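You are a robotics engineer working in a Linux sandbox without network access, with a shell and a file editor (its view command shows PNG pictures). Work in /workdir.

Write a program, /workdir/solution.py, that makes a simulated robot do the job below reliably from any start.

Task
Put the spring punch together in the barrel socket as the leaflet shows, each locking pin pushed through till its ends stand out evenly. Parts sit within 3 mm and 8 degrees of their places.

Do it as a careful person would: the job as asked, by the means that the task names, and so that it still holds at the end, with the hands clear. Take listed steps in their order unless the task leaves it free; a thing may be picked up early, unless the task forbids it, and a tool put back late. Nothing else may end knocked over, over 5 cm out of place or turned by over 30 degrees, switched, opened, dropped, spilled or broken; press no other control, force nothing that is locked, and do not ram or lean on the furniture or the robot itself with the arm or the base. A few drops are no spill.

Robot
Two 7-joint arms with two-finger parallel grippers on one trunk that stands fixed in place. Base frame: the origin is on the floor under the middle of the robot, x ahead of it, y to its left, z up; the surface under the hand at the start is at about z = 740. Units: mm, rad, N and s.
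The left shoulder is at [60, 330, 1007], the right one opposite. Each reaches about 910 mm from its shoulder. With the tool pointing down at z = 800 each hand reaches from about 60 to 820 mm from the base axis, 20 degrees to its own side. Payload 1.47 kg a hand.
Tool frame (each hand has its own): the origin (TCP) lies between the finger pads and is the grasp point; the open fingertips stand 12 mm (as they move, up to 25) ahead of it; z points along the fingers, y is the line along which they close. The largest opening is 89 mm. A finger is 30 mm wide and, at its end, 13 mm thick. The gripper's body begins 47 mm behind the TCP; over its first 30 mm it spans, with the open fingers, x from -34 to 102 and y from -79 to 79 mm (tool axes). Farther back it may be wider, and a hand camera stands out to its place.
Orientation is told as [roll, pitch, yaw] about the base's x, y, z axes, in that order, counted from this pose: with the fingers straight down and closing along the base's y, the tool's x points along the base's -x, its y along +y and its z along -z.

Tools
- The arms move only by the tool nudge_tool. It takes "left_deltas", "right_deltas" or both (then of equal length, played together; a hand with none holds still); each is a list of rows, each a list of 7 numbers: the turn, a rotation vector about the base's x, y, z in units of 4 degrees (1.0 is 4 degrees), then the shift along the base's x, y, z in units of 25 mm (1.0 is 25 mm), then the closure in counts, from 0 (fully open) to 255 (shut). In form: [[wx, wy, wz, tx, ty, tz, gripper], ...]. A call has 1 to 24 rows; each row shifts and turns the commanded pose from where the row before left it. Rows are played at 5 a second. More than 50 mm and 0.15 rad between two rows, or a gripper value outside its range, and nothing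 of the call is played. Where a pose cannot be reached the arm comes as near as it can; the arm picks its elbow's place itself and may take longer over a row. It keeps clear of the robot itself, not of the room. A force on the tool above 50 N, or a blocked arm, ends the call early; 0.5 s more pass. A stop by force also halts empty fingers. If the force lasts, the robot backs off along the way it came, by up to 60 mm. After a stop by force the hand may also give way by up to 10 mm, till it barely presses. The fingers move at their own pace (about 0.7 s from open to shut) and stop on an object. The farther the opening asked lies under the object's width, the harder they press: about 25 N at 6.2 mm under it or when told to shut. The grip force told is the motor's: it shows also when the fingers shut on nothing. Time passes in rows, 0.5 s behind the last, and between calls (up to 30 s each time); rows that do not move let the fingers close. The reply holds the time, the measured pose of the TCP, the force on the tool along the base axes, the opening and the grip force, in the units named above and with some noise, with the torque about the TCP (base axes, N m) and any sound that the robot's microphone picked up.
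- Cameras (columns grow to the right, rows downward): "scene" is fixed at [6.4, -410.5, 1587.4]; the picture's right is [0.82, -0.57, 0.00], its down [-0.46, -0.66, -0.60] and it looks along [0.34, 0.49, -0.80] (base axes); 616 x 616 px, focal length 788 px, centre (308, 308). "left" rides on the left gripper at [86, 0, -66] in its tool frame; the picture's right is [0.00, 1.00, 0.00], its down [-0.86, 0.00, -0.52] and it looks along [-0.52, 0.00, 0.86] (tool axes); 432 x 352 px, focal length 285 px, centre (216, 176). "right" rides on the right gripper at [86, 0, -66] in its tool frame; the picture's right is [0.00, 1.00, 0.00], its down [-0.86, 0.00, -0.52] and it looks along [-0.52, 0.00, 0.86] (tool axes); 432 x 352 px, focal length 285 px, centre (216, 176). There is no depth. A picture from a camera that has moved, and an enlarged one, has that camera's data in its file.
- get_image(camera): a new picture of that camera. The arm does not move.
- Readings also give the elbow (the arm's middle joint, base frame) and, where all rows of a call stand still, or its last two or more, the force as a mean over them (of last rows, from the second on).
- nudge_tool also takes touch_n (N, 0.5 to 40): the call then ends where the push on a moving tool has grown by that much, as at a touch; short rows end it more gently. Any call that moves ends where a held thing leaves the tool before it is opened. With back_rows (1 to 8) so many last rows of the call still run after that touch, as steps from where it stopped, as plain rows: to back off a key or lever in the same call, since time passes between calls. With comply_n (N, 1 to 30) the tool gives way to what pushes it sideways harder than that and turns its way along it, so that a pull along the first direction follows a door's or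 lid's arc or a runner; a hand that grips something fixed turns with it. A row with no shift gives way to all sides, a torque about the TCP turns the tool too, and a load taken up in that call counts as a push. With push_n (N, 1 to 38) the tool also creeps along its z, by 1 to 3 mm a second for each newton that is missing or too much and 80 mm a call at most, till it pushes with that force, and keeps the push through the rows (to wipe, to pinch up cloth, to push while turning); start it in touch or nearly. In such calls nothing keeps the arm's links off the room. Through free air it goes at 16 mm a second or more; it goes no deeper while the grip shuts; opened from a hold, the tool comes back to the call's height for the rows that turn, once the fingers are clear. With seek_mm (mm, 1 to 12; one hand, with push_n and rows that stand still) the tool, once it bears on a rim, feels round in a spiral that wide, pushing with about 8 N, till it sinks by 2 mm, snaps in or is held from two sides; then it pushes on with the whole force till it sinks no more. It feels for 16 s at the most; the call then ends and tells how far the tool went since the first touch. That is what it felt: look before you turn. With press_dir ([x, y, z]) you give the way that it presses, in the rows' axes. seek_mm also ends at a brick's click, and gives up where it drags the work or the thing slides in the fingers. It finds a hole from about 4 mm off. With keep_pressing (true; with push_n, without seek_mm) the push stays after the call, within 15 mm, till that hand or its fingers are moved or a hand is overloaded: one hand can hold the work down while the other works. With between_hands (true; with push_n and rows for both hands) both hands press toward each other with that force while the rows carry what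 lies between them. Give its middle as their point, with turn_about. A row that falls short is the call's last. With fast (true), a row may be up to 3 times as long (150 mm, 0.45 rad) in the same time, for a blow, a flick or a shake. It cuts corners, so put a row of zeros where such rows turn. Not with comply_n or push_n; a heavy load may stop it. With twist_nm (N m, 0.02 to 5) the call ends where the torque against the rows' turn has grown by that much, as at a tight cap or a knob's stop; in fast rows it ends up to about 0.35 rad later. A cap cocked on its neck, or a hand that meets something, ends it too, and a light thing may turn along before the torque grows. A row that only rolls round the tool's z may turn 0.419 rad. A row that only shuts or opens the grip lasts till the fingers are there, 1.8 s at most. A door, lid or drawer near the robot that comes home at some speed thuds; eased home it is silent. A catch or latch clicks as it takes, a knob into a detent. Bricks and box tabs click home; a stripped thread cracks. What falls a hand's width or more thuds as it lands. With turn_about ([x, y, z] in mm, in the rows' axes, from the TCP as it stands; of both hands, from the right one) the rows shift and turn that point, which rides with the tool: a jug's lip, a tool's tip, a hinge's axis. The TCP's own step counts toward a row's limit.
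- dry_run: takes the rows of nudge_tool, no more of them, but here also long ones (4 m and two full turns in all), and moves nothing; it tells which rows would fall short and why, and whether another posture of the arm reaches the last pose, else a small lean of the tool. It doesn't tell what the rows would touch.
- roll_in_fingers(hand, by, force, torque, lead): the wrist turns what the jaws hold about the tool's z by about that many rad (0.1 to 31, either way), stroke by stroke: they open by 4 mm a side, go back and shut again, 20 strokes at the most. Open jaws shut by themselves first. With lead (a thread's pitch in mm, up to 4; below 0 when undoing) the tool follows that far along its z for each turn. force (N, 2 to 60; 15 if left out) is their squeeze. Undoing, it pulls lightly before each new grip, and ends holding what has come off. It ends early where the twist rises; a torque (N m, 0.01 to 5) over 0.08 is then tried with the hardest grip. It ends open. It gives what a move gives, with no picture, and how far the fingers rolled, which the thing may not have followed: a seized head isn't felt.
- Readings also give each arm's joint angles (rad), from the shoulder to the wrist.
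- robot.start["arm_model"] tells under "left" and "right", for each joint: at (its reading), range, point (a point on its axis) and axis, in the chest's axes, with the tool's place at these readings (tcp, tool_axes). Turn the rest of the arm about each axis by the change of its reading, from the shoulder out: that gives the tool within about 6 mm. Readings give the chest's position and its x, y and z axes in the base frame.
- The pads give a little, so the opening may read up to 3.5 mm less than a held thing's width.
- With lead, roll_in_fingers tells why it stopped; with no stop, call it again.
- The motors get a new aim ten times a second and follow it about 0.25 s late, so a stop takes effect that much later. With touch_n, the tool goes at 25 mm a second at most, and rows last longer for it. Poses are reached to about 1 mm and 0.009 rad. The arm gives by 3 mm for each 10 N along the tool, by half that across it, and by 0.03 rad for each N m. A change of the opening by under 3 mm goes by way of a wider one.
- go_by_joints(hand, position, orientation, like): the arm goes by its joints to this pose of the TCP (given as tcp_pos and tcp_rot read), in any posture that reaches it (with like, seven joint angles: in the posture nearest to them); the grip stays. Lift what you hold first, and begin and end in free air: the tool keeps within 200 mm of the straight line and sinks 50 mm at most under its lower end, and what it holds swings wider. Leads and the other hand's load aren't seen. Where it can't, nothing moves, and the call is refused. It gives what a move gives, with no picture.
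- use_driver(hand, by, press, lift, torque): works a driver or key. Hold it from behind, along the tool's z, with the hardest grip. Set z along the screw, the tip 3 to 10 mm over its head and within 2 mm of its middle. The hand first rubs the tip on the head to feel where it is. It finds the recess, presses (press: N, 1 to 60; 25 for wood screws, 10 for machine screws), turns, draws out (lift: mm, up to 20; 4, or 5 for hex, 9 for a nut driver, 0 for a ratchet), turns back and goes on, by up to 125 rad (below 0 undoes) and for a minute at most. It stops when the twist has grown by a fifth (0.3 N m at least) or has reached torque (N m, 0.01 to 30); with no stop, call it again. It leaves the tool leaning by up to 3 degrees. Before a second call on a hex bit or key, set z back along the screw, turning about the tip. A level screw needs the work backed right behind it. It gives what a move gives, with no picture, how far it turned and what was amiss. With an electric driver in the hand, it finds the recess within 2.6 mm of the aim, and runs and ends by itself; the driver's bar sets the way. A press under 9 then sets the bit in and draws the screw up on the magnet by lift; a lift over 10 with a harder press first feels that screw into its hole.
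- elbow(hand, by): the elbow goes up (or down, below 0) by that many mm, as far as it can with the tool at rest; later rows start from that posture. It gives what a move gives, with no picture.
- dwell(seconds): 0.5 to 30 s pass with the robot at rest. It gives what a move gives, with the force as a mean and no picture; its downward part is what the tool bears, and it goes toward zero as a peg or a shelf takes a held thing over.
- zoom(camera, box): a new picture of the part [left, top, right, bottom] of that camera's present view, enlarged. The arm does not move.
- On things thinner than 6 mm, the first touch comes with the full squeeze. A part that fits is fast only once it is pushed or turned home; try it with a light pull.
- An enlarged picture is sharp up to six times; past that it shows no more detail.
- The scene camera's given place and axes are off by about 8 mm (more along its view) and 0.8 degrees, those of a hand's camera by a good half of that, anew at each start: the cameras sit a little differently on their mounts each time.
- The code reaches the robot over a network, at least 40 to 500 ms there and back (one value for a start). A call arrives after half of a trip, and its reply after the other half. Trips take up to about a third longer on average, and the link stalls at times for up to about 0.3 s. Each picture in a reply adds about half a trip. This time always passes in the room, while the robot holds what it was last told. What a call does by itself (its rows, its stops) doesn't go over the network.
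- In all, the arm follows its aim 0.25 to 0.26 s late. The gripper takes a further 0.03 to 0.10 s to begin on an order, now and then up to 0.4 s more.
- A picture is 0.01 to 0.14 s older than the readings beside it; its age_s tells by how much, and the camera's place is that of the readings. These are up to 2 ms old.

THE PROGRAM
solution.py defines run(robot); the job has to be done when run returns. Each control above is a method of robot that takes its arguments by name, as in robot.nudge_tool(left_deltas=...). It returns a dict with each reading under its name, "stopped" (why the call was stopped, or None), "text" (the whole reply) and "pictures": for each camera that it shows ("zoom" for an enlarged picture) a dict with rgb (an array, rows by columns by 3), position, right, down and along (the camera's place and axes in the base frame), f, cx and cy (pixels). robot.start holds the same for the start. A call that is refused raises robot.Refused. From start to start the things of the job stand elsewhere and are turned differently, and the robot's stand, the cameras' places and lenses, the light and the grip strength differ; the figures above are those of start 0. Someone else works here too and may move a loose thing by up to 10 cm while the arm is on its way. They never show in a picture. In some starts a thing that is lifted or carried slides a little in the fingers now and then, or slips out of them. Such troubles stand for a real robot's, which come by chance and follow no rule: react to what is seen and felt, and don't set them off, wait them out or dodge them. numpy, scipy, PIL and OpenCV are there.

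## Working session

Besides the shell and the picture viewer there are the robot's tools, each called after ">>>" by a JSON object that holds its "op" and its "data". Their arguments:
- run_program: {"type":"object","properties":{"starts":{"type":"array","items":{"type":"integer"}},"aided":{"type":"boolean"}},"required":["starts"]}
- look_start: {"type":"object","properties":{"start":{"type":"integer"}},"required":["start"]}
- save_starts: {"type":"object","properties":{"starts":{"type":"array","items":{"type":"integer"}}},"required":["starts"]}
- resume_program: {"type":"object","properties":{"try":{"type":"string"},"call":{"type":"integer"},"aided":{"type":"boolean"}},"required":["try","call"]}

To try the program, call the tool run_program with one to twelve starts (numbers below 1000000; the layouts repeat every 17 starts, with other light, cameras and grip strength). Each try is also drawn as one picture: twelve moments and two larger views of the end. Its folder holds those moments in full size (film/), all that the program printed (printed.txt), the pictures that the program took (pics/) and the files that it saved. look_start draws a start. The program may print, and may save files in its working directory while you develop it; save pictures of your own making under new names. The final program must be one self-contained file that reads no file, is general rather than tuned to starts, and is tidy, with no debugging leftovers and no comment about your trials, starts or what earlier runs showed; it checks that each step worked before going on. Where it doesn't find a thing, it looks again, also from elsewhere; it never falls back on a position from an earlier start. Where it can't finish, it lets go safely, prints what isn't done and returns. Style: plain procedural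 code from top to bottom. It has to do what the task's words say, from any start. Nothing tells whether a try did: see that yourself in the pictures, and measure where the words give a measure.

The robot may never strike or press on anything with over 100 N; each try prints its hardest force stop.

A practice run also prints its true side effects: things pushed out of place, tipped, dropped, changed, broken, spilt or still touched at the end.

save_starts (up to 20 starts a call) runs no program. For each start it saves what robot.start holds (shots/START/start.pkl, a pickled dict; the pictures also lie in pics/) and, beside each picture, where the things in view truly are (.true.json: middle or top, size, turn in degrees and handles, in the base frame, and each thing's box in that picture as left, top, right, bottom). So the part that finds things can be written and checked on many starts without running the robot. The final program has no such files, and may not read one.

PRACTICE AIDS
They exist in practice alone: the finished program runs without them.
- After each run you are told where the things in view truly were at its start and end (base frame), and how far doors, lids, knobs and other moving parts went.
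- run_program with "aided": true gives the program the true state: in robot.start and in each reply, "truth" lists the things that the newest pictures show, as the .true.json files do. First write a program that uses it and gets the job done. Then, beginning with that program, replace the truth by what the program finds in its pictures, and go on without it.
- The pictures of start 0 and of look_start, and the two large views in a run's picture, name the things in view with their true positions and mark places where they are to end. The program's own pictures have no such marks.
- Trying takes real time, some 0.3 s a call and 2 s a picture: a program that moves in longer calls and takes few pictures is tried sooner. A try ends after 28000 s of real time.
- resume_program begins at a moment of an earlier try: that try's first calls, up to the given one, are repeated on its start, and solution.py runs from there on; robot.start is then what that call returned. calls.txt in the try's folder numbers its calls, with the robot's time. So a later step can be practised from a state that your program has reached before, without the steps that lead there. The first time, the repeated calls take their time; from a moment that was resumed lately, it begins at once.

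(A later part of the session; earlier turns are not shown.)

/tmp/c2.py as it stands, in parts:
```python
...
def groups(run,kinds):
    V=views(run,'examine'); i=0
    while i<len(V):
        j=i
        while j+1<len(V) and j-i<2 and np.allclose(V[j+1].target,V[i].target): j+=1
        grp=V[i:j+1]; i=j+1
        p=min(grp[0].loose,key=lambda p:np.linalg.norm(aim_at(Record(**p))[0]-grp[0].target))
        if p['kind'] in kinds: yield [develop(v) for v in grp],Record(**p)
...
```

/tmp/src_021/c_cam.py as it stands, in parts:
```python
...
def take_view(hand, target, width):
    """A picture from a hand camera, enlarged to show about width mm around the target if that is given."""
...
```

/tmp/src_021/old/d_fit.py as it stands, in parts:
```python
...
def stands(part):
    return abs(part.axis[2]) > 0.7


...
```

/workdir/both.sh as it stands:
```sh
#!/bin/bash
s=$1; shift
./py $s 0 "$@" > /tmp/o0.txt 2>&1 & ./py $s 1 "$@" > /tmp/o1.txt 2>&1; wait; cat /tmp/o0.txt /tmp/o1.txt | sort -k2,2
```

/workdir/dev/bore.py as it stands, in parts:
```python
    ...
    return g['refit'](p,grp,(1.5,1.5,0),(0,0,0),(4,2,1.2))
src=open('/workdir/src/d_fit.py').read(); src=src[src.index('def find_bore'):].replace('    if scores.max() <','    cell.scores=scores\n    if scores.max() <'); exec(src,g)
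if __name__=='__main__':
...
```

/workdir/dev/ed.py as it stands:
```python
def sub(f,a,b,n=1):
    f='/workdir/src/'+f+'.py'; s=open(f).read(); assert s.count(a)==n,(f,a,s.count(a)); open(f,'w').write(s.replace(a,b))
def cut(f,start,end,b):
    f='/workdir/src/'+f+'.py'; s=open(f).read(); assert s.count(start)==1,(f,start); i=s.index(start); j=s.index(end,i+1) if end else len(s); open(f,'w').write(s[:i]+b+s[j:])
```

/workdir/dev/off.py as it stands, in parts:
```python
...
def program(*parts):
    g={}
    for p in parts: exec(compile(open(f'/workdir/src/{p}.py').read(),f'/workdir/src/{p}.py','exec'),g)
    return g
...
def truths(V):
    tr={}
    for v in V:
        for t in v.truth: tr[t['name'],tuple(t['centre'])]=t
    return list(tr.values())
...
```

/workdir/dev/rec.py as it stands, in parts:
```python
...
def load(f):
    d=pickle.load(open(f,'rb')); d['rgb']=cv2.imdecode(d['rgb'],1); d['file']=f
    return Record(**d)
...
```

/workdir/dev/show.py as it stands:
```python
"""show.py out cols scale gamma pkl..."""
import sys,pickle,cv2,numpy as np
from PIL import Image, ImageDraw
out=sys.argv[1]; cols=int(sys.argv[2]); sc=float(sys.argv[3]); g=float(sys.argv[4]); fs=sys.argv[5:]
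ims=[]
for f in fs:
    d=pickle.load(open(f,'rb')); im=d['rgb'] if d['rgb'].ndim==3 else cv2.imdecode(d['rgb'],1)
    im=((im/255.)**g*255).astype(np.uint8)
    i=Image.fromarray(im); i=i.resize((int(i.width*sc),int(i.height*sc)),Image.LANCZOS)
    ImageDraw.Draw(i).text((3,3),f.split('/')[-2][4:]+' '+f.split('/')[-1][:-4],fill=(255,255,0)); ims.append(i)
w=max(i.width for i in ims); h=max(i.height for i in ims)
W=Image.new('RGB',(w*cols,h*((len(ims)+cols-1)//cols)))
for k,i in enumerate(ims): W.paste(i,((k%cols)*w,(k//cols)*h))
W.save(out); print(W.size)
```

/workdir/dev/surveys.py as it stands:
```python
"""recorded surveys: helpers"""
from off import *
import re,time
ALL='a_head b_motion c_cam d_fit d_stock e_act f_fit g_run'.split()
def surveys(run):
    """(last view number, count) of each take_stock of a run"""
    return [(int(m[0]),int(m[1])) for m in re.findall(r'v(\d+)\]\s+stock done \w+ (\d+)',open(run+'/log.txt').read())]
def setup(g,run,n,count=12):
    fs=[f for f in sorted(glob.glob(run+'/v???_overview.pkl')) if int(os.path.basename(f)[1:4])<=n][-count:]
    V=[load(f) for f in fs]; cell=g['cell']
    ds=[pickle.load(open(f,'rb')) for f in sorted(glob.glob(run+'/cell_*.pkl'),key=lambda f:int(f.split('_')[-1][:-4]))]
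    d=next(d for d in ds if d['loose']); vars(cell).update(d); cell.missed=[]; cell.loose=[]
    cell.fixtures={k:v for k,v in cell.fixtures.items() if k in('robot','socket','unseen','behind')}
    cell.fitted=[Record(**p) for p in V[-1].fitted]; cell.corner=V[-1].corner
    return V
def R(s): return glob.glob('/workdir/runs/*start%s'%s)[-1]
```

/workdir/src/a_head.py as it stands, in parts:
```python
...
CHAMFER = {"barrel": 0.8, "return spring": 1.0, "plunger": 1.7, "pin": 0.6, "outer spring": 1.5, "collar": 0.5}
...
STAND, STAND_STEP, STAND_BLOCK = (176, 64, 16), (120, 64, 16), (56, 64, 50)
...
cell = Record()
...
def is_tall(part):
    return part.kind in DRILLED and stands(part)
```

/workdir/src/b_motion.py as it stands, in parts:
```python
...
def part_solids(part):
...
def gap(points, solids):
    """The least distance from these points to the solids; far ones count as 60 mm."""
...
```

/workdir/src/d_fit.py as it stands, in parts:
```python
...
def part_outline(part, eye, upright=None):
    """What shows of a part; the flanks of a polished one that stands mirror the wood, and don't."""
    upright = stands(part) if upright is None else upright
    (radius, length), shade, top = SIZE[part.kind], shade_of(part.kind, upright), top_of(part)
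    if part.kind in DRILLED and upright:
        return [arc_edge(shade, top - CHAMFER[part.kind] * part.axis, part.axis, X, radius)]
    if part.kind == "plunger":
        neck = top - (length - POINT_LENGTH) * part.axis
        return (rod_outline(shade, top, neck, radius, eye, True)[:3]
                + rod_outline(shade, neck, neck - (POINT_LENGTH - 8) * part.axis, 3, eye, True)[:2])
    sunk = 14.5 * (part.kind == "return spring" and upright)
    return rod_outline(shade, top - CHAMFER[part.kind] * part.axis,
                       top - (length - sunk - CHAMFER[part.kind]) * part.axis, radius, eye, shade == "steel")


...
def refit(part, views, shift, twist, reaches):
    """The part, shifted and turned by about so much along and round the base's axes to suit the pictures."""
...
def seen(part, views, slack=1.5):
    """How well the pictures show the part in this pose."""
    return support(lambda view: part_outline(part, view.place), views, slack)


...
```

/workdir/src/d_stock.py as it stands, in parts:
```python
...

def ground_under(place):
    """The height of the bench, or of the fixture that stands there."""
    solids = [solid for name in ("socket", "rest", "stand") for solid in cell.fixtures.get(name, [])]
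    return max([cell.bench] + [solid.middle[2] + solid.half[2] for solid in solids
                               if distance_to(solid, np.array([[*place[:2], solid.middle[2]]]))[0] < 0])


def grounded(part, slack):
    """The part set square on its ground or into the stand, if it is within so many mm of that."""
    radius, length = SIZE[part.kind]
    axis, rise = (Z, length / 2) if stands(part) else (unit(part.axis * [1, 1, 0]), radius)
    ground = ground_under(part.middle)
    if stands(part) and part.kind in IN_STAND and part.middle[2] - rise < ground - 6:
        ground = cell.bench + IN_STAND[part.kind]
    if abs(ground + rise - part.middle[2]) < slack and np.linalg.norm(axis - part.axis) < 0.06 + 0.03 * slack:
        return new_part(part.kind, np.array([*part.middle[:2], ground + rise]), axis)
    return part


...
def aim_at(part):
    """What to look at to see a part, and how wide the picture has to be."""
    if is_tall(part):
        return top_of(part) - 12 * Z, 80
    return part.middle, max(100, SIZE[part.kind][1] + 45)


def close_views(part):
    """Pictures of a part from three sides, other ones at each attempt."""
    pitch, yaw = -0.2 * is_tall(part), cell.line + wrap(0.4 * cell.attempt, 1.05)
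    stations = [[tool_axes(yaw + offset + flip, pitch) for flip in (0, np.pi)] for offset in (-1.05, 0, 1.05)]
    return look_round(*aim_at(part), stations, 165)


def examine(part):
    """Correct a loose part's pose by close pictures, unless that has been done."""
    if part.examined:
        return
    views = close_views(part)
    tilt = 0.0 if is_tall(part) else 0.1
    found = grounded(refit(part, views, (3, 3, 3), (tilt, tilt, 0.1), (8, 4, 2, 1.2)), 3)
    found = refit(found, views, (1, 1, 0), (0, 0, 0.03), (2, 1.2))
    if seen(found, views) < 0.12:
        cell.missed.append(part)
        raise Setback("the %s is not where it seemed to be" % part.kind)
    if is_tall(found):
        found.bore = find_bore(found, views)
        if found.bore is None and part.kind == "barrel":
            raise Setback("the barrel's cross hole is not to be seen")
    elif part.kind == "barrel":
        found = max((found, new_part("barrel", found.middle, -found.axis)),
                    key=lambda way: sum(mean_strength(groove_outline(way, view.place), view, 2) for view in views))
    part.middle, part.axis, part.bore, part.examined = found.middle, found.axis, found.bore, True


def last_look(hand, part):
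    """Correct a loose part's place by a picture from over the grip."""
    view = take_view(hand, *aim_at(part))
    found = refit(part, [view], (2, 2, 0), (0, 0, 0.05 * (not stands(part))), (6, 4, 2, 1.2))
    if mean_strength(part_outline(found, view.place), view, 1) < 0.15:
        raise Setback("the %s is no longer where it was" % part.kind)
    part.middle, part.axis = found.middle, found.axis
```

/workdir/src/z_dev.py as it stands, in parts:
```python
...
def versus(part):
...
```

```bash
cd /workdir; ./py - <<'E'
from ed import *
sub('d_stock','''    if abs(ground + rise - part.middle[2]) < slack and np.linalg''','''    if -7 < part.middle[2] - ground - rise < slack and np.linalg''')
sub('d_stock','''    """The part set square on its ground or into the stand, if it is within so many mm of that."""''','''    """The part set square on its ground or into the stand, unless it is more than so many mm over that."""''')
E
cat > dev/exam2.py <<'E'
"""examine() from poor first guesses"""
from surveys import *
rng=np.random.default_rng(1); res={}
for run in sorted(sum([glob.glob('/workdir/runs/'+r) for r in sys.argv[2:]],[]))[int(sys.argv[1])::2]:
    g=program(*ALL); cell=g['cell']; refit,seen,grounded=g['refit'],g['seen'],g['grounded']
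    fs=sorted(glob.glob(run+'/v???_examine.pkl')); groups=[]; done=set()
    for f in fs:
        v=load(f); v.n=int(os.path.basename(f)[1:4])
        if groups and groups[-1][-1].n==v.n-1 and np.allclose(groups[-1][-1].target,v.target) and len(groups[-1])<3: groups[-1].append(v)
        else: groups.append([v])
    for V in groups:
        P=[Record(**p) for p in V[0].loose]; part=min(P,key=lambda p:np.linalg.norm(g['aim_at'](p)[0]-V[0].target))
        if part.kind=='pin' or g['is_tall'](part) or part.kind=='collar' or (g['stands'](part) and (part.kind in done or part.kind=='outer spring')): continue
        done.add(part.kind)
        tr=truths(V); e0,t=versus(part,tr)
        if t is None or np.linalg.norm(e0)>30: continue
        for v in V: g['develop'](v)
        yaw,tilt=np.radians([t['yaw'],t['tilt']]); axis=g['heading'](yaw-np.pi/2)*np.sin(tilt)+g['Z']*np.cos(tilt)
        if axis[2]<-.7: axis=-axis
        true=g['new_part'](part.kind,np.array(t['centre'],float),axis); o=''
        for k in range(4):
            up=g['stands'](true); n=g['unit'](np.cross(g['Z'],axis if not up else g['X']))
            d=np.array([*rng.normal(size=2)*2,rng.choice([-1,1])*10])+axis*rng.normal()*4*(not up)
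            start=g['new_part'](part.kind,true.middle+d,g['turn'](n*rng.choice([-1,1])*(.05 if up else .3))@axis)
            tl=.1 if up else .25
            A=refit(start,V,(3,3,3),(.1,.1,.1),(8,4,2,1.2)); B=refit(start,V,(5,5,8),(tl,tl,.1),(14,10,8,4,2,1.2)); C=refit(A,V,(5,5,8),(tl,tl,.1),(12,8,4,2,1.2))
            o+=' |'+' '.join('%.0f/%.2f'%(np.linalg.norm(p.middle-true.middle),seen(p,V)) for p in (A,B,C))
        print('c',run[-3:],V[0].n,part.kind[:3],t['tilt'],o,flush=True)
E
./both.sh dev/exam2.py '023_*'
```

```text
c 170 41 ret 0  |5/0.51 2/0.62 2/0.61 |5/0.49 2/0.61 2/0.61 |0/0.56 1/0.61 1/0.62 |5/0.51 2/0.61 2/0.61
c 171 43 ret 0  |6/0.52 3/0.64 3/0.65 |6/0.54 3/0.67 3/0.66 |2/0.61 2/0.65 2/0.67 |6/0.52 4/0.63 3/0.65
c 173 39 ret 0  |2/0.45 2/0.61 3/0.61 |3/0.62 3/0.61 3/0.61 |3/0.62 3/0.60 3/0.61 |3/0.62 3/0.61 3/0.61
c 173 57 ret 90  |3/0.38 1/0.63 1/0.62 |4/0.56 2/0.64 2/0.67 |4/0.55 1/0.67 1/0.68 |3/0.39 1/0.62 1/0.61
c 173 83 plu 90  |5/0.37 2/0.45 2/0.45 |2/0.47 2/0.46 2/0.46 |6/0.15 2/0.46 2/0.46 |7/0.20 2/0.47 2/0.46
c 173 87 plu 90  |4/0.45 1/0.45 1/0.45 |1/0.44 1/0.45 1/0.45 |5/0.32 1/0.45 1/0.45 |5/0.35 1/0.45 1/0.45
c 174 39 ret 0  |1/0.52 4/0.62 5/0.61 |6/0.60 5/0.61 5/0.61 |6/0.60 5/0.61 5/0.61 |6/0.60 5/0.61 5/0.61
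c 175 114 ret 90  |3/0.57 1/0.53 1/0.53 |3/0.57 1/0.53 1/0.53 |1/0.54 1/0.55 1/0.54 |6/0.37 1/0.55 1/0.55
c 175 64 ret 0  |1/0.46 2/0.52 1/0.53 |5/0.43 3/0.56 2/0.56 |1/0.46 2/0.52 1/0.53 |1/0.46 2/0.52 1/0.53
c 176 50 ret 0  |1/0.56 3/0.61 4/0.59 |6/0.54 5/0.57 5/0.58 |8/0.13 4/0.61 4/0.61 |1/0.53 3/0.61 4/0.59
c 177 64 ret 0  |1/0.64 1/0.66 1/0.66 |1/0.64 1/0.65 1/0.66 |8/0.20 1/0.65 1/0.65 |4/0.62 1/0.66 1/0.66
c 178 104 ret 90  |8/0.17 9/0.36 9/0.36 |7/0.28 10/0.34 10/0.34 |1/0.24 10/0.35 5/0.16 |3/0.22 3/0.23 1/0.21
c 178 130 plu 115  |5/0.53 3/0.52 2/0.52 |1/0.52 2/0.52 2/0.52 |3/0.52 2/0.52 2/0.52 |9/0.46 3/0.53 3/0.52
c 178 148 plu 115  |8/0.33 2/0.47 2/0.47 |8/0.24 2/0.47 2/0.47 |9/0.36 3/0.48 3/0.47 |9/0.00 2/0.47 3/0.47
c 178 39 ret 0  |0/0.51 1/0.59 3/0.61 |6/0.49 5/0.53 4/0.57 |6/0.49 5/0.53 4/0.57 |6/0.48 6/0.50 5/0.57
c 179 120 plu 90  |2/0.38 2/0.46 2/0.46 |7/0.21 2/0.46 5/0.38 |8/0.37 3/0.47 3/0.46 |10/0.09 3/0.49 2/0.47
c 179 139 plu 90  |5/0.02 1/0.06 0/0.05 |10/0.01 0/0.05 1/0.06 |7/0.01 1/0.06 1/0.06 |6/0.02 1/0.06 1/0.06
c 179 41 ret 0  |0/0.57 1/0.58 1/0.60 |0/0.58 1/0.58 1/0.60 |5/0.51 3/0.59 2/0.59 |5/0.51 3/0.60 2/0.59
c 179 74 ret 90  |4/0.19 3/0.35 6/0.34 |5/0.27 5/0.30 4/0.33 |8/0.05 4/0.32 4/0.34 |4/0.17 5/0.36 6/0.34
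c 179 90 ret 90  |2/0.23 4/0.42 4/0.40 |3/0.37 4/0.39 4/0.40 |2/0.22 3/0.39 4/0.40 |9/0.25 4/0.41 4/0.40
c 179 94 ret 90  |2/0.68 1/0.54 1/0.55 |6/0.24 1/0.54 1/0.55 |1/0.61 1/0.57 1/0.56 |3/0.47 1/0.55 1/0.55
c 180 104 ret 90  |2/0.37 3/0.39 3/0.39 |5/0.30 3/0.43 3/0.40 |2/0.32 3/0.39 3/0.40 |5/0.38 4/0.40 3/0.40
c 180 124 ret 90  |7/0.14 2/0.39 2/0.41 |10/0.12 2/0.38 2/0.39 |6/0.37 2/0.42 2/0.39 |4/0.33 2/0.37 2/0.39
c 180 140 ret 90  |7/0.18 2/0.37 3/0.37 |6/0.25 2/0.42 2/0.41 |4/0.34 2/0.38 2/0.39 |6/0.10 5/0.35 3/0.35
c 180 39 ret 0  |1/0.56 3/0.64 4/0.66 |1/0.57 3/0.64 4/0.66 |9/0.12 3/0.65 3/0.64 |5/0.61 5/0.65 4/0.65
c 180 56 ret 90  |4/0.20 3/0.34 3/0.35 |4/0.19 3/0.35 3/0.36 |7/0.31 6/0.33 4/0.35 |5/0.33 4/0.34 4/0.35
c 180 72 ret 90  |6/0.25 2/0.37 2/0.37 |5/0.36 4/0.35 3/0.36 |6/0.21 6/0.35 6/0.36 |7/0.26 2/0.37 2/0.37
c 182 53 ret 0  |1/0.47 3/0.54 3/0.56 |6/0.49 4/0.56 4/0.55 |6/0.49 4/0.56 4/0.55 |6/0.48 4/0.55 4/0.54
c 184 55 ret 0  |4/0.48 3/0.53 2/0.55 |4/0.48 3/0.53 2/0.55 |9/0.17 2/0.55 2/0.54 |2/0.52 2/0.55 2/0.54
```

```bash
cd /workdir; ./py - <<'E'
from ed import *
sub('d_stock','''    found = grounded(refit(part, views, (3, 3, 3), (tilt, tilt, 0.1), (8, 4, 2, 1.2)), 3)
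    found = refit(found, views, (1, 1, 0), (0, 0, 0.03), (2, 1.2))
''','''    found = refit(part, views, (3, 3, 3), (tilt, tilt, 0.1), (8, 4, 2, 1.2))
    if part.kind != "pin" and (not stands(found) or grounded(found, 3) is found):
        leaning = refit(found, views, (5, 5, 8), (2.5 * tilt, 2.5 * tilt, 0.1), (12, 8, 4, 2, 1.2))
        found = max(found, leaning, key=lambda pose: seen(pose, views))
    found = refit(grounded(found, 3), views, (1, 1, 0), (0, 0, 0.03), (2, 1.2))
''')
E
cat > dev/exam3.py <<'E'
from surveys import *
import re
for run in sorted(sum([glob.glob('/workdir/runs/'+r) for r in sys.argv[2:]],[]))[int(sys.argv[1])::2]:
    g=program(*ALL); cell=g['cell']
    fs=sorted(glob.glob(run+'/v???_examine.pkl')); groups=[]
    for f in fs:
        v=load(f); v.n=int(os.path.basename(f)[1:4])
        if groups and groups[-1][-1].n==v.n-1 and np.allclose(groups[-1][-1].target,v.target) and len(groups[-1])<3: groups[-1].append(v)
        else: groups.append([v])
    for V in groups:
        P=[Record(**p) for p in V[0].loose]; part=min(P,key=lambda p:np.linalg.norm(g['aim_at'](p)[0]-V[0].target))
        if not g['stands'](part) or part.kind!='return spring': continue
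        tr=truths(V); e0,t=versus(part,tr)
        if t is None or np.linalg.norm(e0)>10: continue
        for v in V: g['develop'](v)
        cell.bench=740.; g['ground_under']=lambda p:756. if t['centre'][2]>766 else 740.; g['close_views']=lambda p:V; o=''
        for sunk in (14.5,12,10):
            src=open('/workdir/src/d_fit.py').read(); exec(re.sub(r'sunk = [\d.]+','sunk = %s'%sunk,src),g)
            p=Record(**vars(part)); p.examined=False
            try: g['examine'](p)
            except g['Setback'] as e: o+='X'
            o+=' | %5.1f %5.1f %5.1f %.2f'%(*versus(p,tr)[0],g['seen'](p,V))
        print('c',run[-3:],V[0].n,t['centre'][2],o,flush=True)
E
./both.sh dev/exam3.py '02[123]_*' | tee /tmp/e3.txt; awk '{for(k=0;k<3;k++){a=$(6+5*k);b=$(7+5*k);s[k]+=a*a+b*b;c[k]+=$(9+5*k)};n++}END{for(k=0;k<3;k++)print sqrt(s[k]/n),c[k]/n}' /tmp/e3.txt
```

```text
c 140 38 768.0  |   0.7  -0.3   0.0 0.48 |   0.7  -0.2   0.0 0.63 |   0.7  -0.1   0.0 0.63
c 141 60 768.0  |  -0.2  -0.2   0.0 0.41 |  -0.2  -0.1   0.0 0.54 |  -0.2  -0.0   0.0 0.54
c 144 39 768.0  |   1.0   0.5   0.0 0.59 |   0.9   0.4   0.0 0.61 |   0.7   0.3   0.0 0.61
c 145 41 768.0  |   0.1  -0.4   0.0 0.53 |   0.2  -0.4   0.0 0.58 |   0.2  -0.4   0.0 0.61
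c 148 43 768.0  |   0.4  -0.0   0.0 0.48 |   0.4   0.2   0.0 0.56 |   0.3  -0.0   0.0 0.55
c 149 40 768.0  |   1.4  -0.7   0.0 0.56 |   1.3  -0.4   0.0 0.57 |   0.9  -0.7   0.0 0.58
c 152 41 768.0  |  -0.0  -1.1   0.0 0.50 |  -0.0  -1.0   0.0 0.62 |  -0.1  -1.0   0.0 0.63
c 153 41 768.0  |  -0.3   0.5   0.0 0.54 |  -0.2   0.4   0.0 0.60 |  -0.4   0.2   0.0 0.60
c 154 44 768.0  |  -1.0   1.2   0.0 0.60 |  -0.7   0.9   0.0 0.65 |  -0.4   0.6   0.0 0.64
c 154 62 768.0  |  -1.1   1.9   0.0 0.65 |  -1.0   1.6   0.0 0.64 |  -0.6   0.4   0.0 0.65
c 155 49 768.0  |  -0.8   0.2   0.0 0.42 |  -0.7   0.1   0.0 0.47 |  -0.7  -0.1   0.0 0.48
c 156 39 768.0  |  -0.9  -0.5   0.0 0.49 |  -0.9  -0.4   0.0 0.63 |  -0.9  -0.3   0.0 0.61
c 158 49 768.0  |  -0.6   0.5   0.0 0.55 |  -0.6   0.7   0.0 0.57 |  -0.4   0.4   0.0 0.57
c 159 66 768.0  |   0.0   0.5   0.0 0.53 |   0.0   0.6   0.0 0.60 |  -0.1   0.5   0.0 0.61
c 163 39 768.0  |  -0.3   0.4   0.0 0.62 |  -0.1   0.3   0.0 0.60 |  -0.2   0.0   0.0 0.62
c 164 40 768.0  |  -0.2   0.7   0.0 0.51 |  -0.2   0.8   0.0 0.62 |  -0.1   0.7   0.0 0.64
c 170 41 768.0  |  -0.7   0.3   0.0 0.55 |  -0.8   0.2   0.0 0.60 |  -0.8   0.3   0.0 0.61
c 171 112 764.0  |   0.2  -0.4   0.0 0.48 |   0.2  -0.4   0.0 0.45 |   0.2  -0.4   0.0 0.46
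c 171 133 764.0  |   0.2  -0.4   0.0 0.47 |   0.3  -0.4   0.0 0.47 |   0.3  -0.5   0.0 0.47
c 171 150 764.0  |  -0.0   0.1   0.0 0.41 |  -0.1   0.1   0.0 0.41 |  -0.0   0.1   0.0 0.40
c 171 43 768.0  |  -1.2   0.3   0.0 0.58 |  -1.1   0.3   0.0 0.66 |  -0.9   0.3   0.0 0.65
c 171 60 764.0  |   0.6  -1.0   0.0 0.48 |   0.5  -1.2   0.0 0.48 |   0.5  -1.2   0.0 0.51
c 171 78 764.0  |   0.5   0.0   0.0 0.40 |   0.5   0.0   0.0 0.39 |   0.5   0.0   0.0 0.40
c 171 95 764.0  |  -0.4  -0.1   0.0 0.34 |  -0.3  -0.1   0.0 0.33 |  -0.4  -0.1   0.0 0.35
c 173 39 768.0  |   0.4   0.5   0.0 0.56 |   0.3   0.5   0.0 0.62 |   0.3   0.5   0.0 0.60
c 174 39 768.0  |   0.2  -0.4   0.0 0.51 |   0.2  -0.3   0.0 0.63 |   0.1  -0.2   0.0 0.64
c 175 64 768.0  |   0.6   0.3   0.0 0.49 |   0.7   0.3   0.0 0.57 |   0.5   0.3   0.0 0.56
c 176 50 768.0  |   0.4   0.4   0.0 0.48 |   0.4   0.4   0.0 0.61 |   0.4   0.5   0.0 0.60
c 176 67 764.0  |  -0.8   0.8   0.0 0.37 |  -0.8   0.8   0.0 0.36 |  -0.8   0.8   0.0 0.35
c 177 64 768.0  |  -0.8   0.1   0.0 0.64 |  -0.8   0.1   0.0 0.64 |  -0.7  -0.1   0.0 0.64
c 178 39 768.0  |   0.2  -0.2   0.0 0.49 |   0.2  -0.2   0.0 0.62 |   0.4  -0.1   0.0 0.63
c 179 41 768.0  |   0.0  -0.2   0.0 0.56 |  -0.1  -0.2   0.0 0.60 |  -0.1  -0.3   0.0 0.59
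c 180 39 768.0  |  -0.3   0.4   0.0 0.49 |  -0.3   0.3   0.0 0.63 |  -0.2   0.4   0.0 0.64
c 182 136 814.0  |  -0.1   0.4 -14.1 0.45 |  -0.1   0.4 -11.5 0.47 |  -0.1   0.4  -9.4 0.42
c 182 53 768.0  |  -0.6  -0.5   0.0 0.47 |  -0.6  -0.5   0.0 0.54 |  -0.5  -0.5   0.0 0.55
c 184 55 768.0  |   1.2  -0.1   0.0 0.54 |   1.2  -0.0   0.0 0.58 |   0.9   0.2   0.0 0.56
c 184 72 764.0  |  -0.1   0.8   0.0 0.20 |  -0.2   0.7   0.0 0.19 |  -0.2   0.6   0.0 0.20
0.865869 0.497838
0.808235 0.54973
0.679427 0.551351
```

```bash
cd /workdir; ./py - <<'E'
from ed import *
sub('d_fit','''    sunk = 14.5 * (part.kind == "return spring" and upright)
''','''    in_stand = part.kind == "return spring" and upright
    sunk = in_stand * max(0, cell.bench + STAND[2] - CHAMFER[part.kind] - (top[2] - length))
''')
E
sed -i 's/for sunk in (14.5,12,10):/for sunk in (0,):/; s/^            src=open.*$/            pass/' dev/exam3.py; sed -i "s/756. if t\['centre'\]\[2\]>766 else 740./790. if t['centre'][2]>800 else 756. if t['centre'][2]>766 else 740./" dev/exam3.py
./both.sh dev/exam3.py '02[123]_*' > /tmp/e3.txt; grep "c 182\|c 171\|c 184" /tmp/e3.txt; awk '{for(k=0;k<1;k++){a=$(6+5*k);b=$(7+5*k);s[k]+=a*a+b*b;c[k]+=$(9+5*k)};n++}END{for(k=0;k<1;k++)print sqrt(s[k]/n),c[k]/n}' /tmp/e3.txt; grep -h "SETBACK" runs/023_*/log.txt | cut -c1-190 | sed 's/^\[[^]]*\]//' | sort | uniq -c | sort -rn; grep  "SETBACK\|DROP\|FAILED" runs/023_start171/log.txt | cut -c1-200
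```

```text
c 171 112 764.0  |   0.2  -0.4   0.0 0.48
c 171 133 764.0  |   0.2  -0.4   0.0 0.47
c 171 150 764.0  |  -0.0   0.1   0.0 0.41
c 171 43 768.0  |  -1.1   0.3   0.0 0.65
c 171 60 764.0  |   0.6  -1.0   0.0 0.49
c 171 78 764.0  |   0.5   0.0   0.0 0.40
c 171 95 764.0  |  -0.4  -0.1   0.0 0.34
c 182 136 814.0  |  -0.2   0.3   0.0 0.52
c 182 53 768.0  |  -0.6  -0.5   0.0 0.56
c 184 55 768.0  |   1.0   0.1   0.0 0.56
c 184 72 764.0  |  -0.1   0.9   0.0 0.19
0.790313 0.555676
     31  SETBACK the return spring is not where it seemed to be | examine < take < fit_upright < do_step
     12  SETBACK dropped on purpose: return spring | play < travel < go_before < fit_upright < do_step
      9  SETBACK the outer spring is not to be seen | take < fit_upright < do_step
      9  SETBACK stopped in row 5 (left hand): the arm was blocked; the commanded pose is now the measured one | play < play < travel < look < overview < survey < do_step
      6  SETBACK the return spring is no longer where it was | last_look < pick_up < take < fit_upright < do_step
      6  SETBACK no way to take the return spring | move_aside < take < fit_upright < do_step
      6  SETBACK dropped on purpose: plunger | play < travel < go_before < fit_upright < do_step
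      5  SETBACK the plunger is not to be seen | take < fit_upright < do_step
      5  SETBACK the pin is not to be seen | take < fit_pin < do_step
      5  SETBACK the outer spring is not where it seemed to be | examine < take < fit_upright < do_step
      2  SETBACK the plunger is not where it seemed to be | examine < take < fit_upright < do_step
      2  SETBACK the pin is not where it seemed to be | examine < make_room
      2  SETBACK the fingers came down on something at the return spring | pick_up < take < fit_upright < do_step
      2  SETBACK dropped on purpose: outer spring | play < travel < go_before < fit_upright < do_step
      1  SETBACK the right hand cannot get to its goal | go_before < fit_upright < do_step
      1  SETBACK the plunger slipped out of the fingers | play < play < travel < go_before < fit_upright < do_step
      1  SETBACK the pin is not where it seemed to be | examine < take < fit_pin < do_step
      1  SETBACK the fingers came down on something at the pin | pick_up < take < fit_pin < do_step
      1  SETBACK stopped in row 5 (left hand): the arm was blocked (upper arm on something outside); the commanded pose is now the measured one | play < play < travel < look < overvi
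      1  SETBACK stopped in row 5 (left hand): the arm was blocked (upper arm on something outside); the commanded pose is now the measured one | play < play < travel < look < overv
      1  SETBACK dropped on purpose: pin | play < travel < go_before < fit_pin < do_step
      1  SETBACK dropped on purpose: collar | play < travel < go_before < fit_upright < do_step
      1  SETBACK dropped on purpose: barrel | play < travel < go_before < fit_upright < do_step
[223 t381 v46]    DROP return spring [301.8 -27.1 934.8]
[224 t383 v46] SETBACK dropped on purpose: return spring | play < travel < go_before < fit_upright < do_step
[311 t528 v64] SETBACK the fingers came down on something at the return spring | pick_up < take < fit_upright < do_step
[388 t672 v81] SETBACK the fingers came down on something at the return spring | pick_up < take < fit_upright < do_step
[457 t794 v98]    last_look FAILED return spring at [297.6  -0.1 764. ] err [-0.4 -0.1  0. ] tilt 0/0 [0.34] 0.12
[457 t794 v98] SETBACK the return spring is no longer where it was | last_look < pick_up < take < fit_upright < do_step
[527 t917 v115]    last_look FAILED return spring at [298.2  -0.4 764. ] err [ 0.2 -0.4  0. ] tilt 0/0 [0.48] 0.02
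[527 t917 v115] SETBACK the return spring is no longer where it was | last_look < pick_up < take < fit_upright < do_step
[548 t950 v119] SETBACK stopped in row 5 (left hand): the arm was blocked; the commanded pose is now the measured one | play < play < travel < look < overview < survey < do_step
[617 t1073 v136]    last_look FAILED return spring at [298.2  -0.4 764. ] err [ 0.2 -0.4  0. ] tilt 0/0 [0.47] 0.13
[617 t1073 v136] SETBACK the return spring is no longer where it was | last_look < pick_up < take < fit_upright < do_step
[686 t1211 v153]    last_look FAILED return spring at [298.    0.1 764. ] err [-0.   0.1  0. ] tilt 0/0 [0.41] 0.13
[686 t1211 v153] SETBACK the return spring is no longer where it was | last_look < pick_up < take < fit_upright < do_step
```

```bash
cd /workdir; sed -n '/DROP return/,/v99\]/p' runs/023_start171/log.txt | grep -v "stock " | cut -c1-200; ./py dev/show.py pics/a.png 3 1.3 0.8 runs/023_start171/v06[34]_*.pkl runs/023_start171/v081_*.pkl runs/023_start171/v098_*.pkl runs/023_start171/v115_*.pkl runs/023_start171/v136_*.pkl; grep "SETBACK\|DROP" runs/023_start{174,175,176,177,178,179,180,182,184}/log.txt | cut -c6-150
```

```text
[223 t381 v46]    DROP return spring [301.8 -27.1 934.8]
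[224 t383 v46] SETBACK dropped on purpose: return spring | play < travel < go_before < fit_upright < do_step
[227 t391 v46] == do_step return spring again cpu 48
[231 t396 v47]    bore light -0.45
[231 t396 v47]   in place False return spring at [ 316.8 -109.7  778. ] err [  18.8 -109.7   14. ] tilt 0/0 0.58 [0.58] off axis [0. 0. 0.]
[285 t490 v62]    examine return spring at [298.6  -1.  764. ] err [ 0.6 -1.   0. ] tilt 0/0 0.48
[294 t506 v63]    last look right return spring at [297.5   0.5 764. ] err [-0.5  0.5  0. ] tilt 0/0 0.49
[298 t511 v64]    last look right return spring at [298.4  -0.2 764. ] err [ 0.4 -0.2  0. ] tilt 0/0 0.15
[311 t528 v64]     touch short by [ -0.5  -0.1 -12.7] [0.9, 0.7, -0.4] None
[311 t528 v64] SETBACK the fingers came down on something at the return spring | pick_up < take < fit_upright < do_step
[315 t536 v64] == do_step return spring again cpu 71
[320 t544 v65]    bore light -0.56
[320 t544 v65]   in place False return spring at [ 316.8 -109.7  778. ] err [  18.8 -109.7   14. ] tilt 0/0 0.48 [0.48] off axis [0. 0. 0.]
[372 t644 v80]    examine return spring at [298.5   0.  764. ] err [0.5 0.  0. ] tilt 0/0 0.4
[381 t662 v81]    last look right return spring at [298.5  -0.  764. ] err [ 0.5 -0.   0. ] tilt 0/0 0.51
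[388 t672 v81]     touch short by [ 0.5 -0.8 -4.9] [0.8, 0.3, 0.6] None
[388 t672 v81] SETBACK the fingers came down on something at the return spring | pick_up < take < fit_upright < do_step
[392 t681 v81] == do_step return spring again cpu 90
[397 t689 v82]    bore light -0.54
[397 t689 v82]   in place False return spring at [ 316.8 -109.7  778. ] err [  18.8 -109.7   14. ] tilt 0/0 0.4 [0.4] off axis [0. 0. 0.]
[448 t780 v97]    examine return spring at [297.6  -0.1 764. ] err [-0.4 -0.1  0. ] tilt 0/0 0.34
[457 t794 v98]    last_look FAILED return spring at [297.6  -0.1 764. ] err [-0.4 -0.1  0. ] tilt 0/0 [0.34] 0.12
[457 t794 v98] SETBACK the return spring is no longer where it was | last_look < pick_up < take < fit_upright < do_step
[460 t802 v98] == do_step return spring again cpu 108
[465 t808 v99]    bore light -0.55
(1683, 914)
023_start174/log.txt:[185 t303 v42]    DROP return spring [309.8  14.4 935.8]
023_start174/log.txt:[186 t305 v42] SETBACK dropped on purpose: return spring | play < travel < go_before < fit_upright < do_step
023_start174/log.txt:[245 t398 v58] SETBACK the return spring is not where it seemed to be | examine < take < fit_upright < do_step
023_start174/log.txt:[303 t488 v74] SETBACK the return spring is not where it seemed to be | examine < take < fit_upright < do_step
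023_start174/log.txt:[361 t586 v90] SETBACK the return spring is not where it seemed to be | examine < take < fit_upright < do_step
023_start174/log.txt:[419 t683 v106] SETBACK the return spring is not where it seemed to be | examine < take < fit_upright < do_step
023_start174/log.txt:[439 t713 v110] SETBACK stopped in row 5 (left hand): the arm was blocked; the commanded pose is now the measured one | play
023_start174/log.txt:[497 t818 v126] SETBACK the return spring is not where it seemed to be | examine < take < fit_upright < do_step
023_start174/log.txt:[555 t917 v142] SETBACK the return spring is not where it seemed to be | examine < take < fit_upright < do_step
023_start175/log.txt:[140 t219 v36] SETBACK the pin is not where it seemed to be | examine < make_room
023_start175/log.txt:[344 t479 v68]    DROP return spring [429.9  75.6 933.8]
023_start175/log.txt:[345 t481 v68] SETBACK dropped on purpose: return spring | play < travel < go_before < fit_upright < do_step
023_start175/log.txt:[404 t569 v84] SETBACK the return spring is not where it seemed to be | examine < take < fit_upright < do_step
023_start175/log.txt:[462 t659 v100] SETBACK the return spring is not where it seemed to be | examine < take < fit_upright < do_step
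023_start175/log.txt:[598 t860 v124]    DROP plunger [378.6 -19.7 890.3]
023_start175/log.txt:[599 t862 v124] SETBACK dropped on purpose: plunger | play < travel < go_before < fit_upright < do_step
023_start175/log.txt:[841 t1180 v162]    DROP outer spring [314.3  21.  943.2]
023_start175/log.txt:[842 t1182 v162] SETBACK dropped on purpose: outer spring | play < travel < go_before < fit_upright < do_step
023_start176/log.txt:[266 t496 v53]    DROP return spring [319.5  17.8 933.9]
023_start176/log.txt:[267 t498 v53] SETBACK dropped on purpose: return spring | play < travel < go_before < fit_upright < do_step
023_start176/log.txt:[398 t725 v77]    DROP plunger [321.5  17.3 920.1]
023_start176/log.txt:[399 t727 v77] SETBACK dropped on purpose: plunger | play < travel < go_before < fit_upright < do_step
023_start176/log.txt:[497 t897 v104] SETBACK the plunger is not to be seen | take < fit_upright < do_step
023_start176/log.txt:[594 t1095 v131] SETBACK the plunger is not to be seen | take < fit_upright < do_step
023_start176/log.txt:[692 t1300 v158] SETBACK the plunger is not to be seen | take < fit_upright < do_step
023_start176/log.txt:[789 t1500 v185] SETBACK the plunger is not to be seen | take < fit_upright < do_step
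023_start176/log.txt:[815 t1581 v191] SETBACK stopped in row 5 (left hand): the arm was blocked (upper arm on something outside); the commanded p
023_start176/log.txt:[913 t1764 v218] SETBACK the plunger is not to be seen | take < fit_upright < do_step
023_start176/log.txt:[1019 t2016 v248] SETBACK the plunger is not where it seemed to be | examine < take < fit_upright < do_step
023_start177/log.txt:[159 t279 v37]    DROP barrel [288.7  -6.5 828.4]
023_start177/log.txt:[160 t281 v37] SETBACK dropped on purpose: barrel | play < travel < go_before < fit_upright < do_step
023_start177/log.txt:[342 t538 v67]    DROP return spring [364.2 163.9 908.6]
023_start177/log.txt:[343 t541 v67] SETBACK dropped on purpose: return spring | play < travel < go_before < fit_upright < do_step
023_start177/log.txt:[402 t642 v83] SETBACK the return spring is not where it seemed to be | examine < take < fit_upright < do_step
023_start177/log.txt:[460 t737 v99] SETBACK the return spring is not where it seemed to be | examine < take < fit_upright < do_step
023_start177/log.txt:[518 t844 v115] SETBACK the return spring is not where it seemed to be | examine < take < fit_upright < do_step
023_start177/log.txt:[576 t951 v131] SETBACK the return spring is not where it seemed to be | examine < take < fit_upright < do_step
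023_start177/log.txt:[634 t1047 v147] SETBACK the return spring is not where it seemed to be | examine < take < fit_upright < do_step
023_start177/log.txt:[692 t1153 v163] SETBACK the return spring is not where it seemed to be | examine < take < fit_upright < do_step
023_start177/log.txt:[750 t1254 v179] SETBACK the return spring is not where it seemed to be | examine < take < fit_upright < do_step
023_start178/log.txt:[184 t275 v42]    DROP return spring [362.1 110.7 880.9]
023_start178/log.txt:[185 t277 v42] SETBACK dropped on purpose: return spring | play < travel < go_before < fit_upright < do_step
023_start178/log.txt:[244 t371 v58] SETBACK the return spring is not where it seemed to be | examine < take < fit_upright < do_step
023_start178/log.txt:[302 t463 v74] SETBACK the return spring is not where it seemed to be | examine < take < fit_upright < do_step
023_start178/log.txt:[360 t548 v90] SETBACK the return spring is not where it seemed to be | examine < take < fit_upright < do_step
023_start178/log.txt:[487 t736 v114]    DROP plunger [347.2  -1.  892.5]
023_start178/log.txt:[488 t738 v114] SETBACK dropped on purpose: plunger | play < travel < go_before < fit_upright < do_step
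023_start178/log.txt:[553 t836 v132] SETBACK the plunger is not where it seemed to be | examine < take < fit_upright < do_step
023_start178/log.txt:[736 t1090 v164] SETBACK the fingers came down on something at the pin | pick_up < take < fit_pin < do_step
023_start178/log.txt:[954 t1413 v198]    DROP collar [ 319.  -169.7  928.3]
023_start178/log.txt:[955 t1415 v198] SETBACK dropped on purpose: collar | play < travel < go_before < fit_upright < do_step
023_start178/log.txt:[1040 t1535 v217] SETBACK the right hand cannot get to its goal | go_before < fit_upright < do_step
023_start179/log.txt:[192 t281 v44]    DROP return spring [332.9  -9.7 935.7]
023_start179/log.txt:[193 t283 v44] SETBACK dropped on purpose: return spring | play < travel < go_before < fit_upright < do_step
023_start179/log.txt:[255 t374 v60] SETBACK the return spring is not where it seemed to be | examine < take < fit_upright < do_step
023_start179/log.txt:[313 t466 v76] SETBACK no way to take the return spring | move_aside < take < fit_upright < do_step
023_start179/log.txt:[477 t713 v104]    DROP plunger [323.2 -87.2 916.5]
023_start179/log.txt:[478 t715 v104] SETBACK dropped on purpose: plunger | play < travel < go_before < fit_upright < do_step
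023_start179/log.txt:[566 t855 v123] SETBACK the plunger slipped out of the fingers | play < play < travel < go_before < fit_upright < do_step
023_start179/log.txt:[770 t1130 v155]    DROP pin [ 216.6 -155.5  932.2]
023_start179/log.txt:[771 t1132 v155] SETBACK dropped on purpose: pin | play < travel < go_before < fit_pin < do_step
023_start179/log.txt:[843 t1242 v175] SETBACK the pin is not where it seemed to be | examine < take < fit_pin < do_step
023_start179/log.txt:[909 t1346 v192] SETBACK stopped in row 5 (left hand): the arm was blocked; the commanded pose is now the measured one | pla
023_start179/log.txt:[933 t1382 v197] SETBACK stopped in row 5 (left hand): the arm was blocked; the commanded pose is now the measured one | pla
023_start179/log.txt:[1206 t1773 v243] SETBACK the pin is not to be seen | take < fit_pin < do_step
023_start179/log.txt:[1301 t1895 v269] SETBACK the pin is not to be seen | take < fit_pin < do_step
023_start179/log.txt:[1367 t2020 v286] SETBACK stopped in row 5 (left hand): the arm was blocked; the commanded pose is now the measured one | pl
023_start179/log.txt:[1433 t2117 v303] SETBACK stopped in row 5 (left hand): the arm was blocked; the commanded pose is now the measured one | pl
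023_start179/log.txt:[1528 t2250 v329] SETBACK the pin is not to be seen | take < fit_pin < do_step
023_start179/log.txt:[1594 t2384 v346] SETBACK stopped in row 5 (left hand): the arm was blocked; the commanded pose is now the measured one | pl
023_start179/log.txt:[1689 t2517 v372] SETBACK the pin is not to be seen | take < fit_pin < do_step
023_start179/log.txt:[1784 t2675 v398] SETBACK the pin is not to be seen | take < fit_pin < do_step
023_start180/log.txt:[189 t354 v42]    DROP return spring [375.7  69.5 934.3]
023_start180/log.txt:[190 t356 v42] SETBACK dropped on purpose: return spring | play < travel < go_before < fit_upright < do_step
023_start180/log.txt:[249 t470 v58] SETBACK no way to take the return spring | move_aside < take < fit_upright < do_step
023_start180/log.txt:[307 t586 v74] SETBACK no way to take the return spring | move_aside < take < fit_upright < do_step
023_start180/log.txt:[365 t704 v90] SETBACK the return spring is not where it seemed to be | examine < take < fit_upright < do_step
023_start180/log.txt:[423 t816 v106] SETBACK no way to take the return spring | move_aside < take < fit_upright < do_step
023_start180/log.txt:[443 t856 v110] SETBACK stopped in row 5 (left hand): the arm was blocked; the commanded pose is now the measured one | play
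023_start180/log.txt:[501 t970 v126] SETBACK no way to take the return spring | move_aside < take < fit_upright < do_step
023_start180/log.txt:[559 t1080 v142] SETBACK no way to take the return spring | move_aside < take < fit_upright < do_step
023_start182/log.txt:[101 t169 v29] SETBACK the pin is not where it seemed to be | examine < make_room
023_start182/log.txt:[241 t357 v56]    DROP return spring [328.9  12.2 933.7]
023_start182/log.txt:[242 t359 v56] SETBACK dropped on purpose: return spring | play < travel < go_before < fit_upright < do_step
023_start182/log.txt:[301 t449 v72] SETBACK the return spring is not where it seemed to be | examine < take < fit_upright < do_step
023_start182/log.txt:[359 t543 v88] SETBACK the return spring is not where it seemed to be | examine < take < fit_upright < do_step
023_start182/log.txt:[432 t675 v106] SETBACK the return spring is no longer where it was | last_look < pick_up < take < fit_upright < do_step
023_start182/log.txt:[491 t770 v122] SETBACK the return spring is not where it seemed to be | examine < take < fit_upright < do_step
023_start182/log.txt:[564 t898 v140] SETBACK the return spring is no longer where it was | last_look < pick_up < take < fit_upright < do_step
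023_start182/log.txt:[623 t992 v156] SETBACK the return spring is not where it seemed to be | examine < take < fit_upright < do_step
023_start182/log.txt:[683 t1104 v172] SETBACK the return spring is not where it seemed to be | examine < take < fit_upright < do_step
023_start184/log.txt:[285 t472 v58]    DROP return spring [584.   64.3 933.2]
023_start184/log.txt:[286 t475 v58] SETBACK dropped on purpose: return spring | play < travel < go_before < fit_upright < do_step
023_start184/log.txt:[438 t724 v83]    DROP plunger [620.2  88.8 895.8]
023_start184/log.txt:[439 t727 v83] SETBACK dropped on purpose: plunger | play < travel < go_before < fit_upright < do_step
023_start184/log.txt:[700 t1166 v121]    DROP outer spring [495.8  44.4 942.9]
023_start184/log.txt:[701 t1168 v121] SETBACK dropped on purpose: outer spring | play < travel < go_before < fit_upright < do_step
023_start184/log.txt:[796 t1328 v148] SETBACK the outer spring is not to be seen | take < fit_upright < do_step
023_start184/log.txt:[890 t1509 v175] SETBACK the outer spring is not to be seen | take < fit_upright < do_step
023_start184/log.txt:[984 t1684 v202] SETBACK the outer spring is not to be seen | take < fit_upright < do_step
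023_start184/log.txt:[1087 t1896 v232] SETBACK the outer spring is not where it seemed to be | examine < take < fit_upright < do_step
023_start184/log.txt:[1181 t2050 v259] SETBACK the outer spring is not to be seen | take < fit_upright < do_step
023_start184/log.txt:[1275 t2233 v286] SETBACK the outer spring is not to be seen | take < fit_upright < do_step
023_start184/log.txt:[1379 t2471 v316] SETBACK the outer spring is not where it seemed to be | examine < take < fit_upright < do_step
```

View /workdir/pics/a.png

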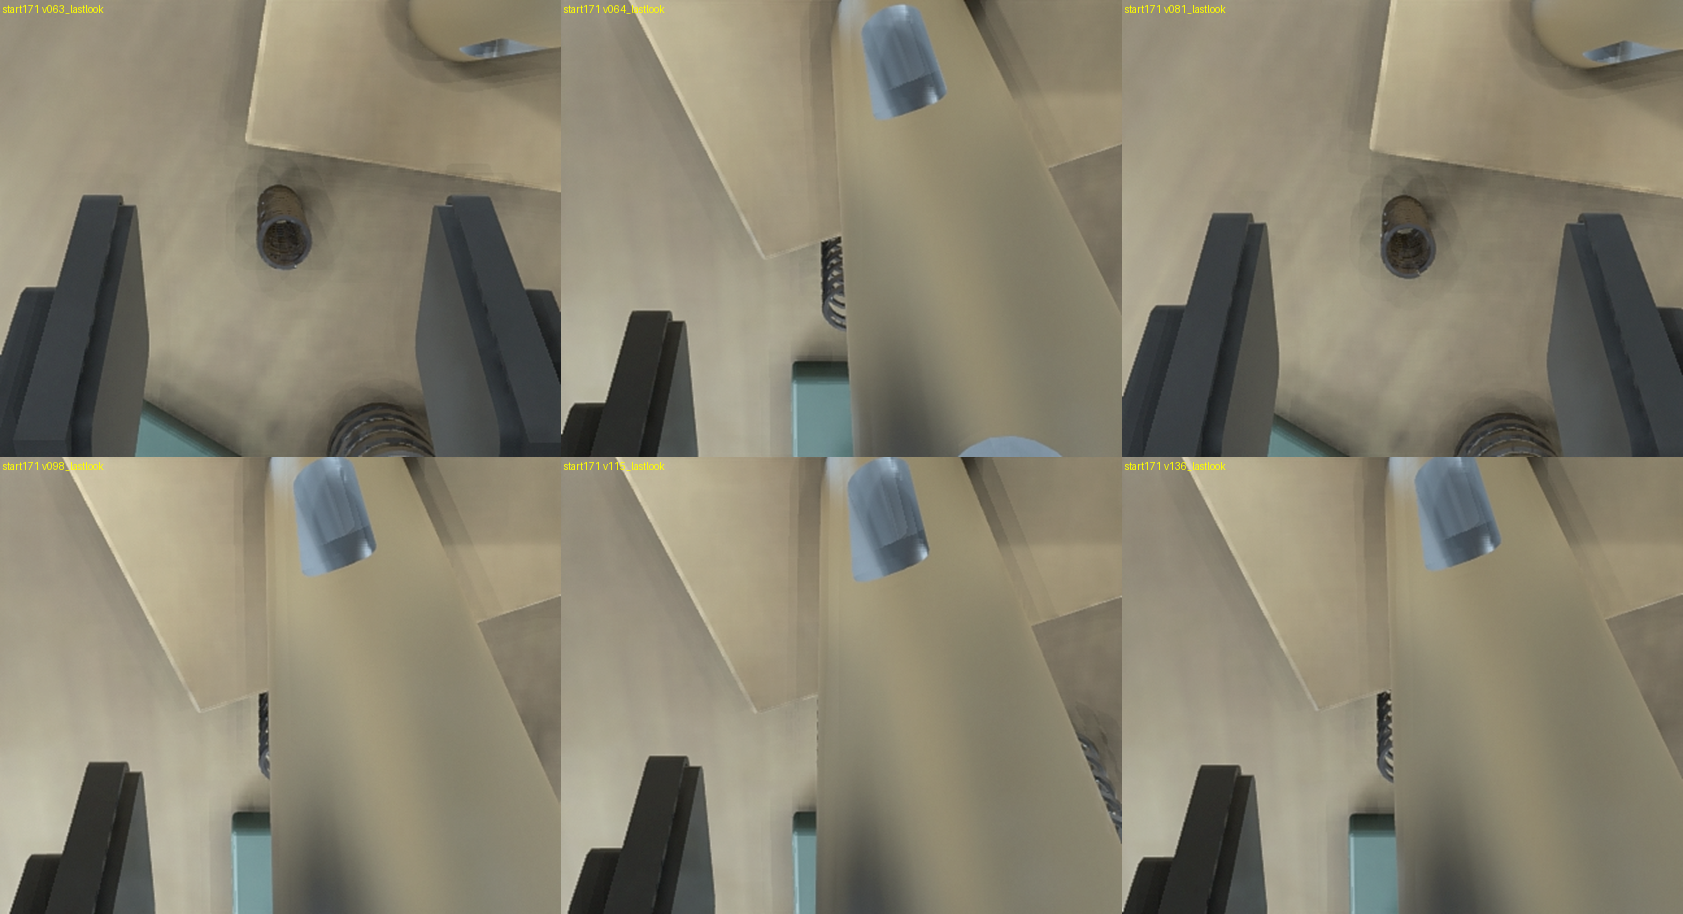

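```bash
cd /workdir; ./py - <<'E'
from ed import *
sub('d_stock','''    """Correct a loose part's place by a picture from over the grip."""
    view = take_view(hand, *aim_at(part))
''','''    """Correct a loose part's place by a picture from over the grip, unless a tall part hides it from there."""
    view = take_view(hand, *aim_at(part))
    blinds = [solid for other in cell.loose + cell.fitted if other is not part and is_tall(other)
              for solid in part_solids(other)]
    if gap(np.linspace(view.place, part.middle, 30), blinds) < 4:
        return
''')
E
cat > dev/sag.py <<'E'
from surveys import *
g=program(*ALL); g['cell'].bench=740.
for f in sorted(glob.glob('/workdir/runs/02[0-3]_*/v???_seemingsag.pkl'))[int(sys.argv[1])::2]:
    v=load(f); g['develop'](v); part=g['moved'](Record(**v.held),v.tool,v.tcp); S=np.arange(-6,34.)
    s=np.array([g['mean_strength'](g['part_outline'](g['moved'](part,np.eye(3),-k*g['Z']),v.place),v,.6) for k in S])
    b=s.argmax(); far=np.where(abs(S-S[b])>6,s,0); 
    if far.max()>.55*s.max() or abs(S[b])>4: print('c',f[14:31],part.kind,S[b],'%.2f'%s.max(),'other',S[far.argmax()],'%.2f'%far.max(),' '.join('%.0f'%(x*100) for x in s))
    else: print('c ok')
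E
./both.sh dev/sag.py | uniq -c
```

```text
      1 c 022_start159/v036 barrel -1.0 0.22 other 12.0 0.13 4 4 4 3 6 22 16 3 2 1 3 2 2 4 2 0 9 5 13 9 3 5 4 2 0 0 0 0 0 0 0 0 0 3 4 2 0 2 2 7
      1 c 022_start159/v037 barrel -1.0 0.19 other 12.0 0.13 5 5 3 1 7 19 15 4 3 2 2 2 2 3 1 1 9 5 13 8 3 7 5 3 1 0 0 1 1 1 0 0 0 3 4 2 0 3 4 8
      1 c 022_start163/v032 barrel 0.0 0.16 other 13.0 0.14 2 2 2 2 3 15 16 8 7 4 3 4 3 3 1 2 1 3 7 14 11 2 4 3 2 0 2 2 1 1 0 1 0 3 6 6 1 0 3 4
      1 c 022_start163/v033 barrel 0.0 0.16 other 13.0 0.11 5 6 6 3 6 13 16 7 6 3 4 2 3 3 4 5 8 5 8 11 8 6 5 4 2 2 1 2 2 2 2 3 2 4 7 6 2 1 3 3
      1 c 023_start173/v032 barrel -1.0 0.15 other 27.0 0.15 4 5 3 2 12 15 10 3 3 3 3 4 3 2 5 9 5 5 10 9 3 3 4 4 4 5 6 4 4 3 4 4 10 15 13 3 1 1 3 5
      1 c 023_start173/v033 barrel -1.0 0.15 other 27.0 0.14 4 4 3 2 12 15 10 1 2 2 3 3 3 2 6 10 5 6 10 8 5 6 4 5 4 4 5 5 7 5 5 3 10 14 11 2 2 2 3 5
      1 c 023_start173/v034 barrel -1.0 0.19 other 27.0 0.15 3 4 2 3 11 19 9 1 1 1 2 2 1 2 2 4 5 6 9 5 6 8 3 1 1 1 1 1 1 1 1 1 12 15 10 0 2 3 3 2
      1 c 023_start182/v046 barrel 0.0 0.34 other 29.0 0.20 12 8 14 8 14 20 34 28 28 10 7 4 5 5 6 3 4 2 5 5 9 10 6 9 11 7 4 5 3 3 8 8 8 3 5 20 14 8 3 6
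    173 c ok
```

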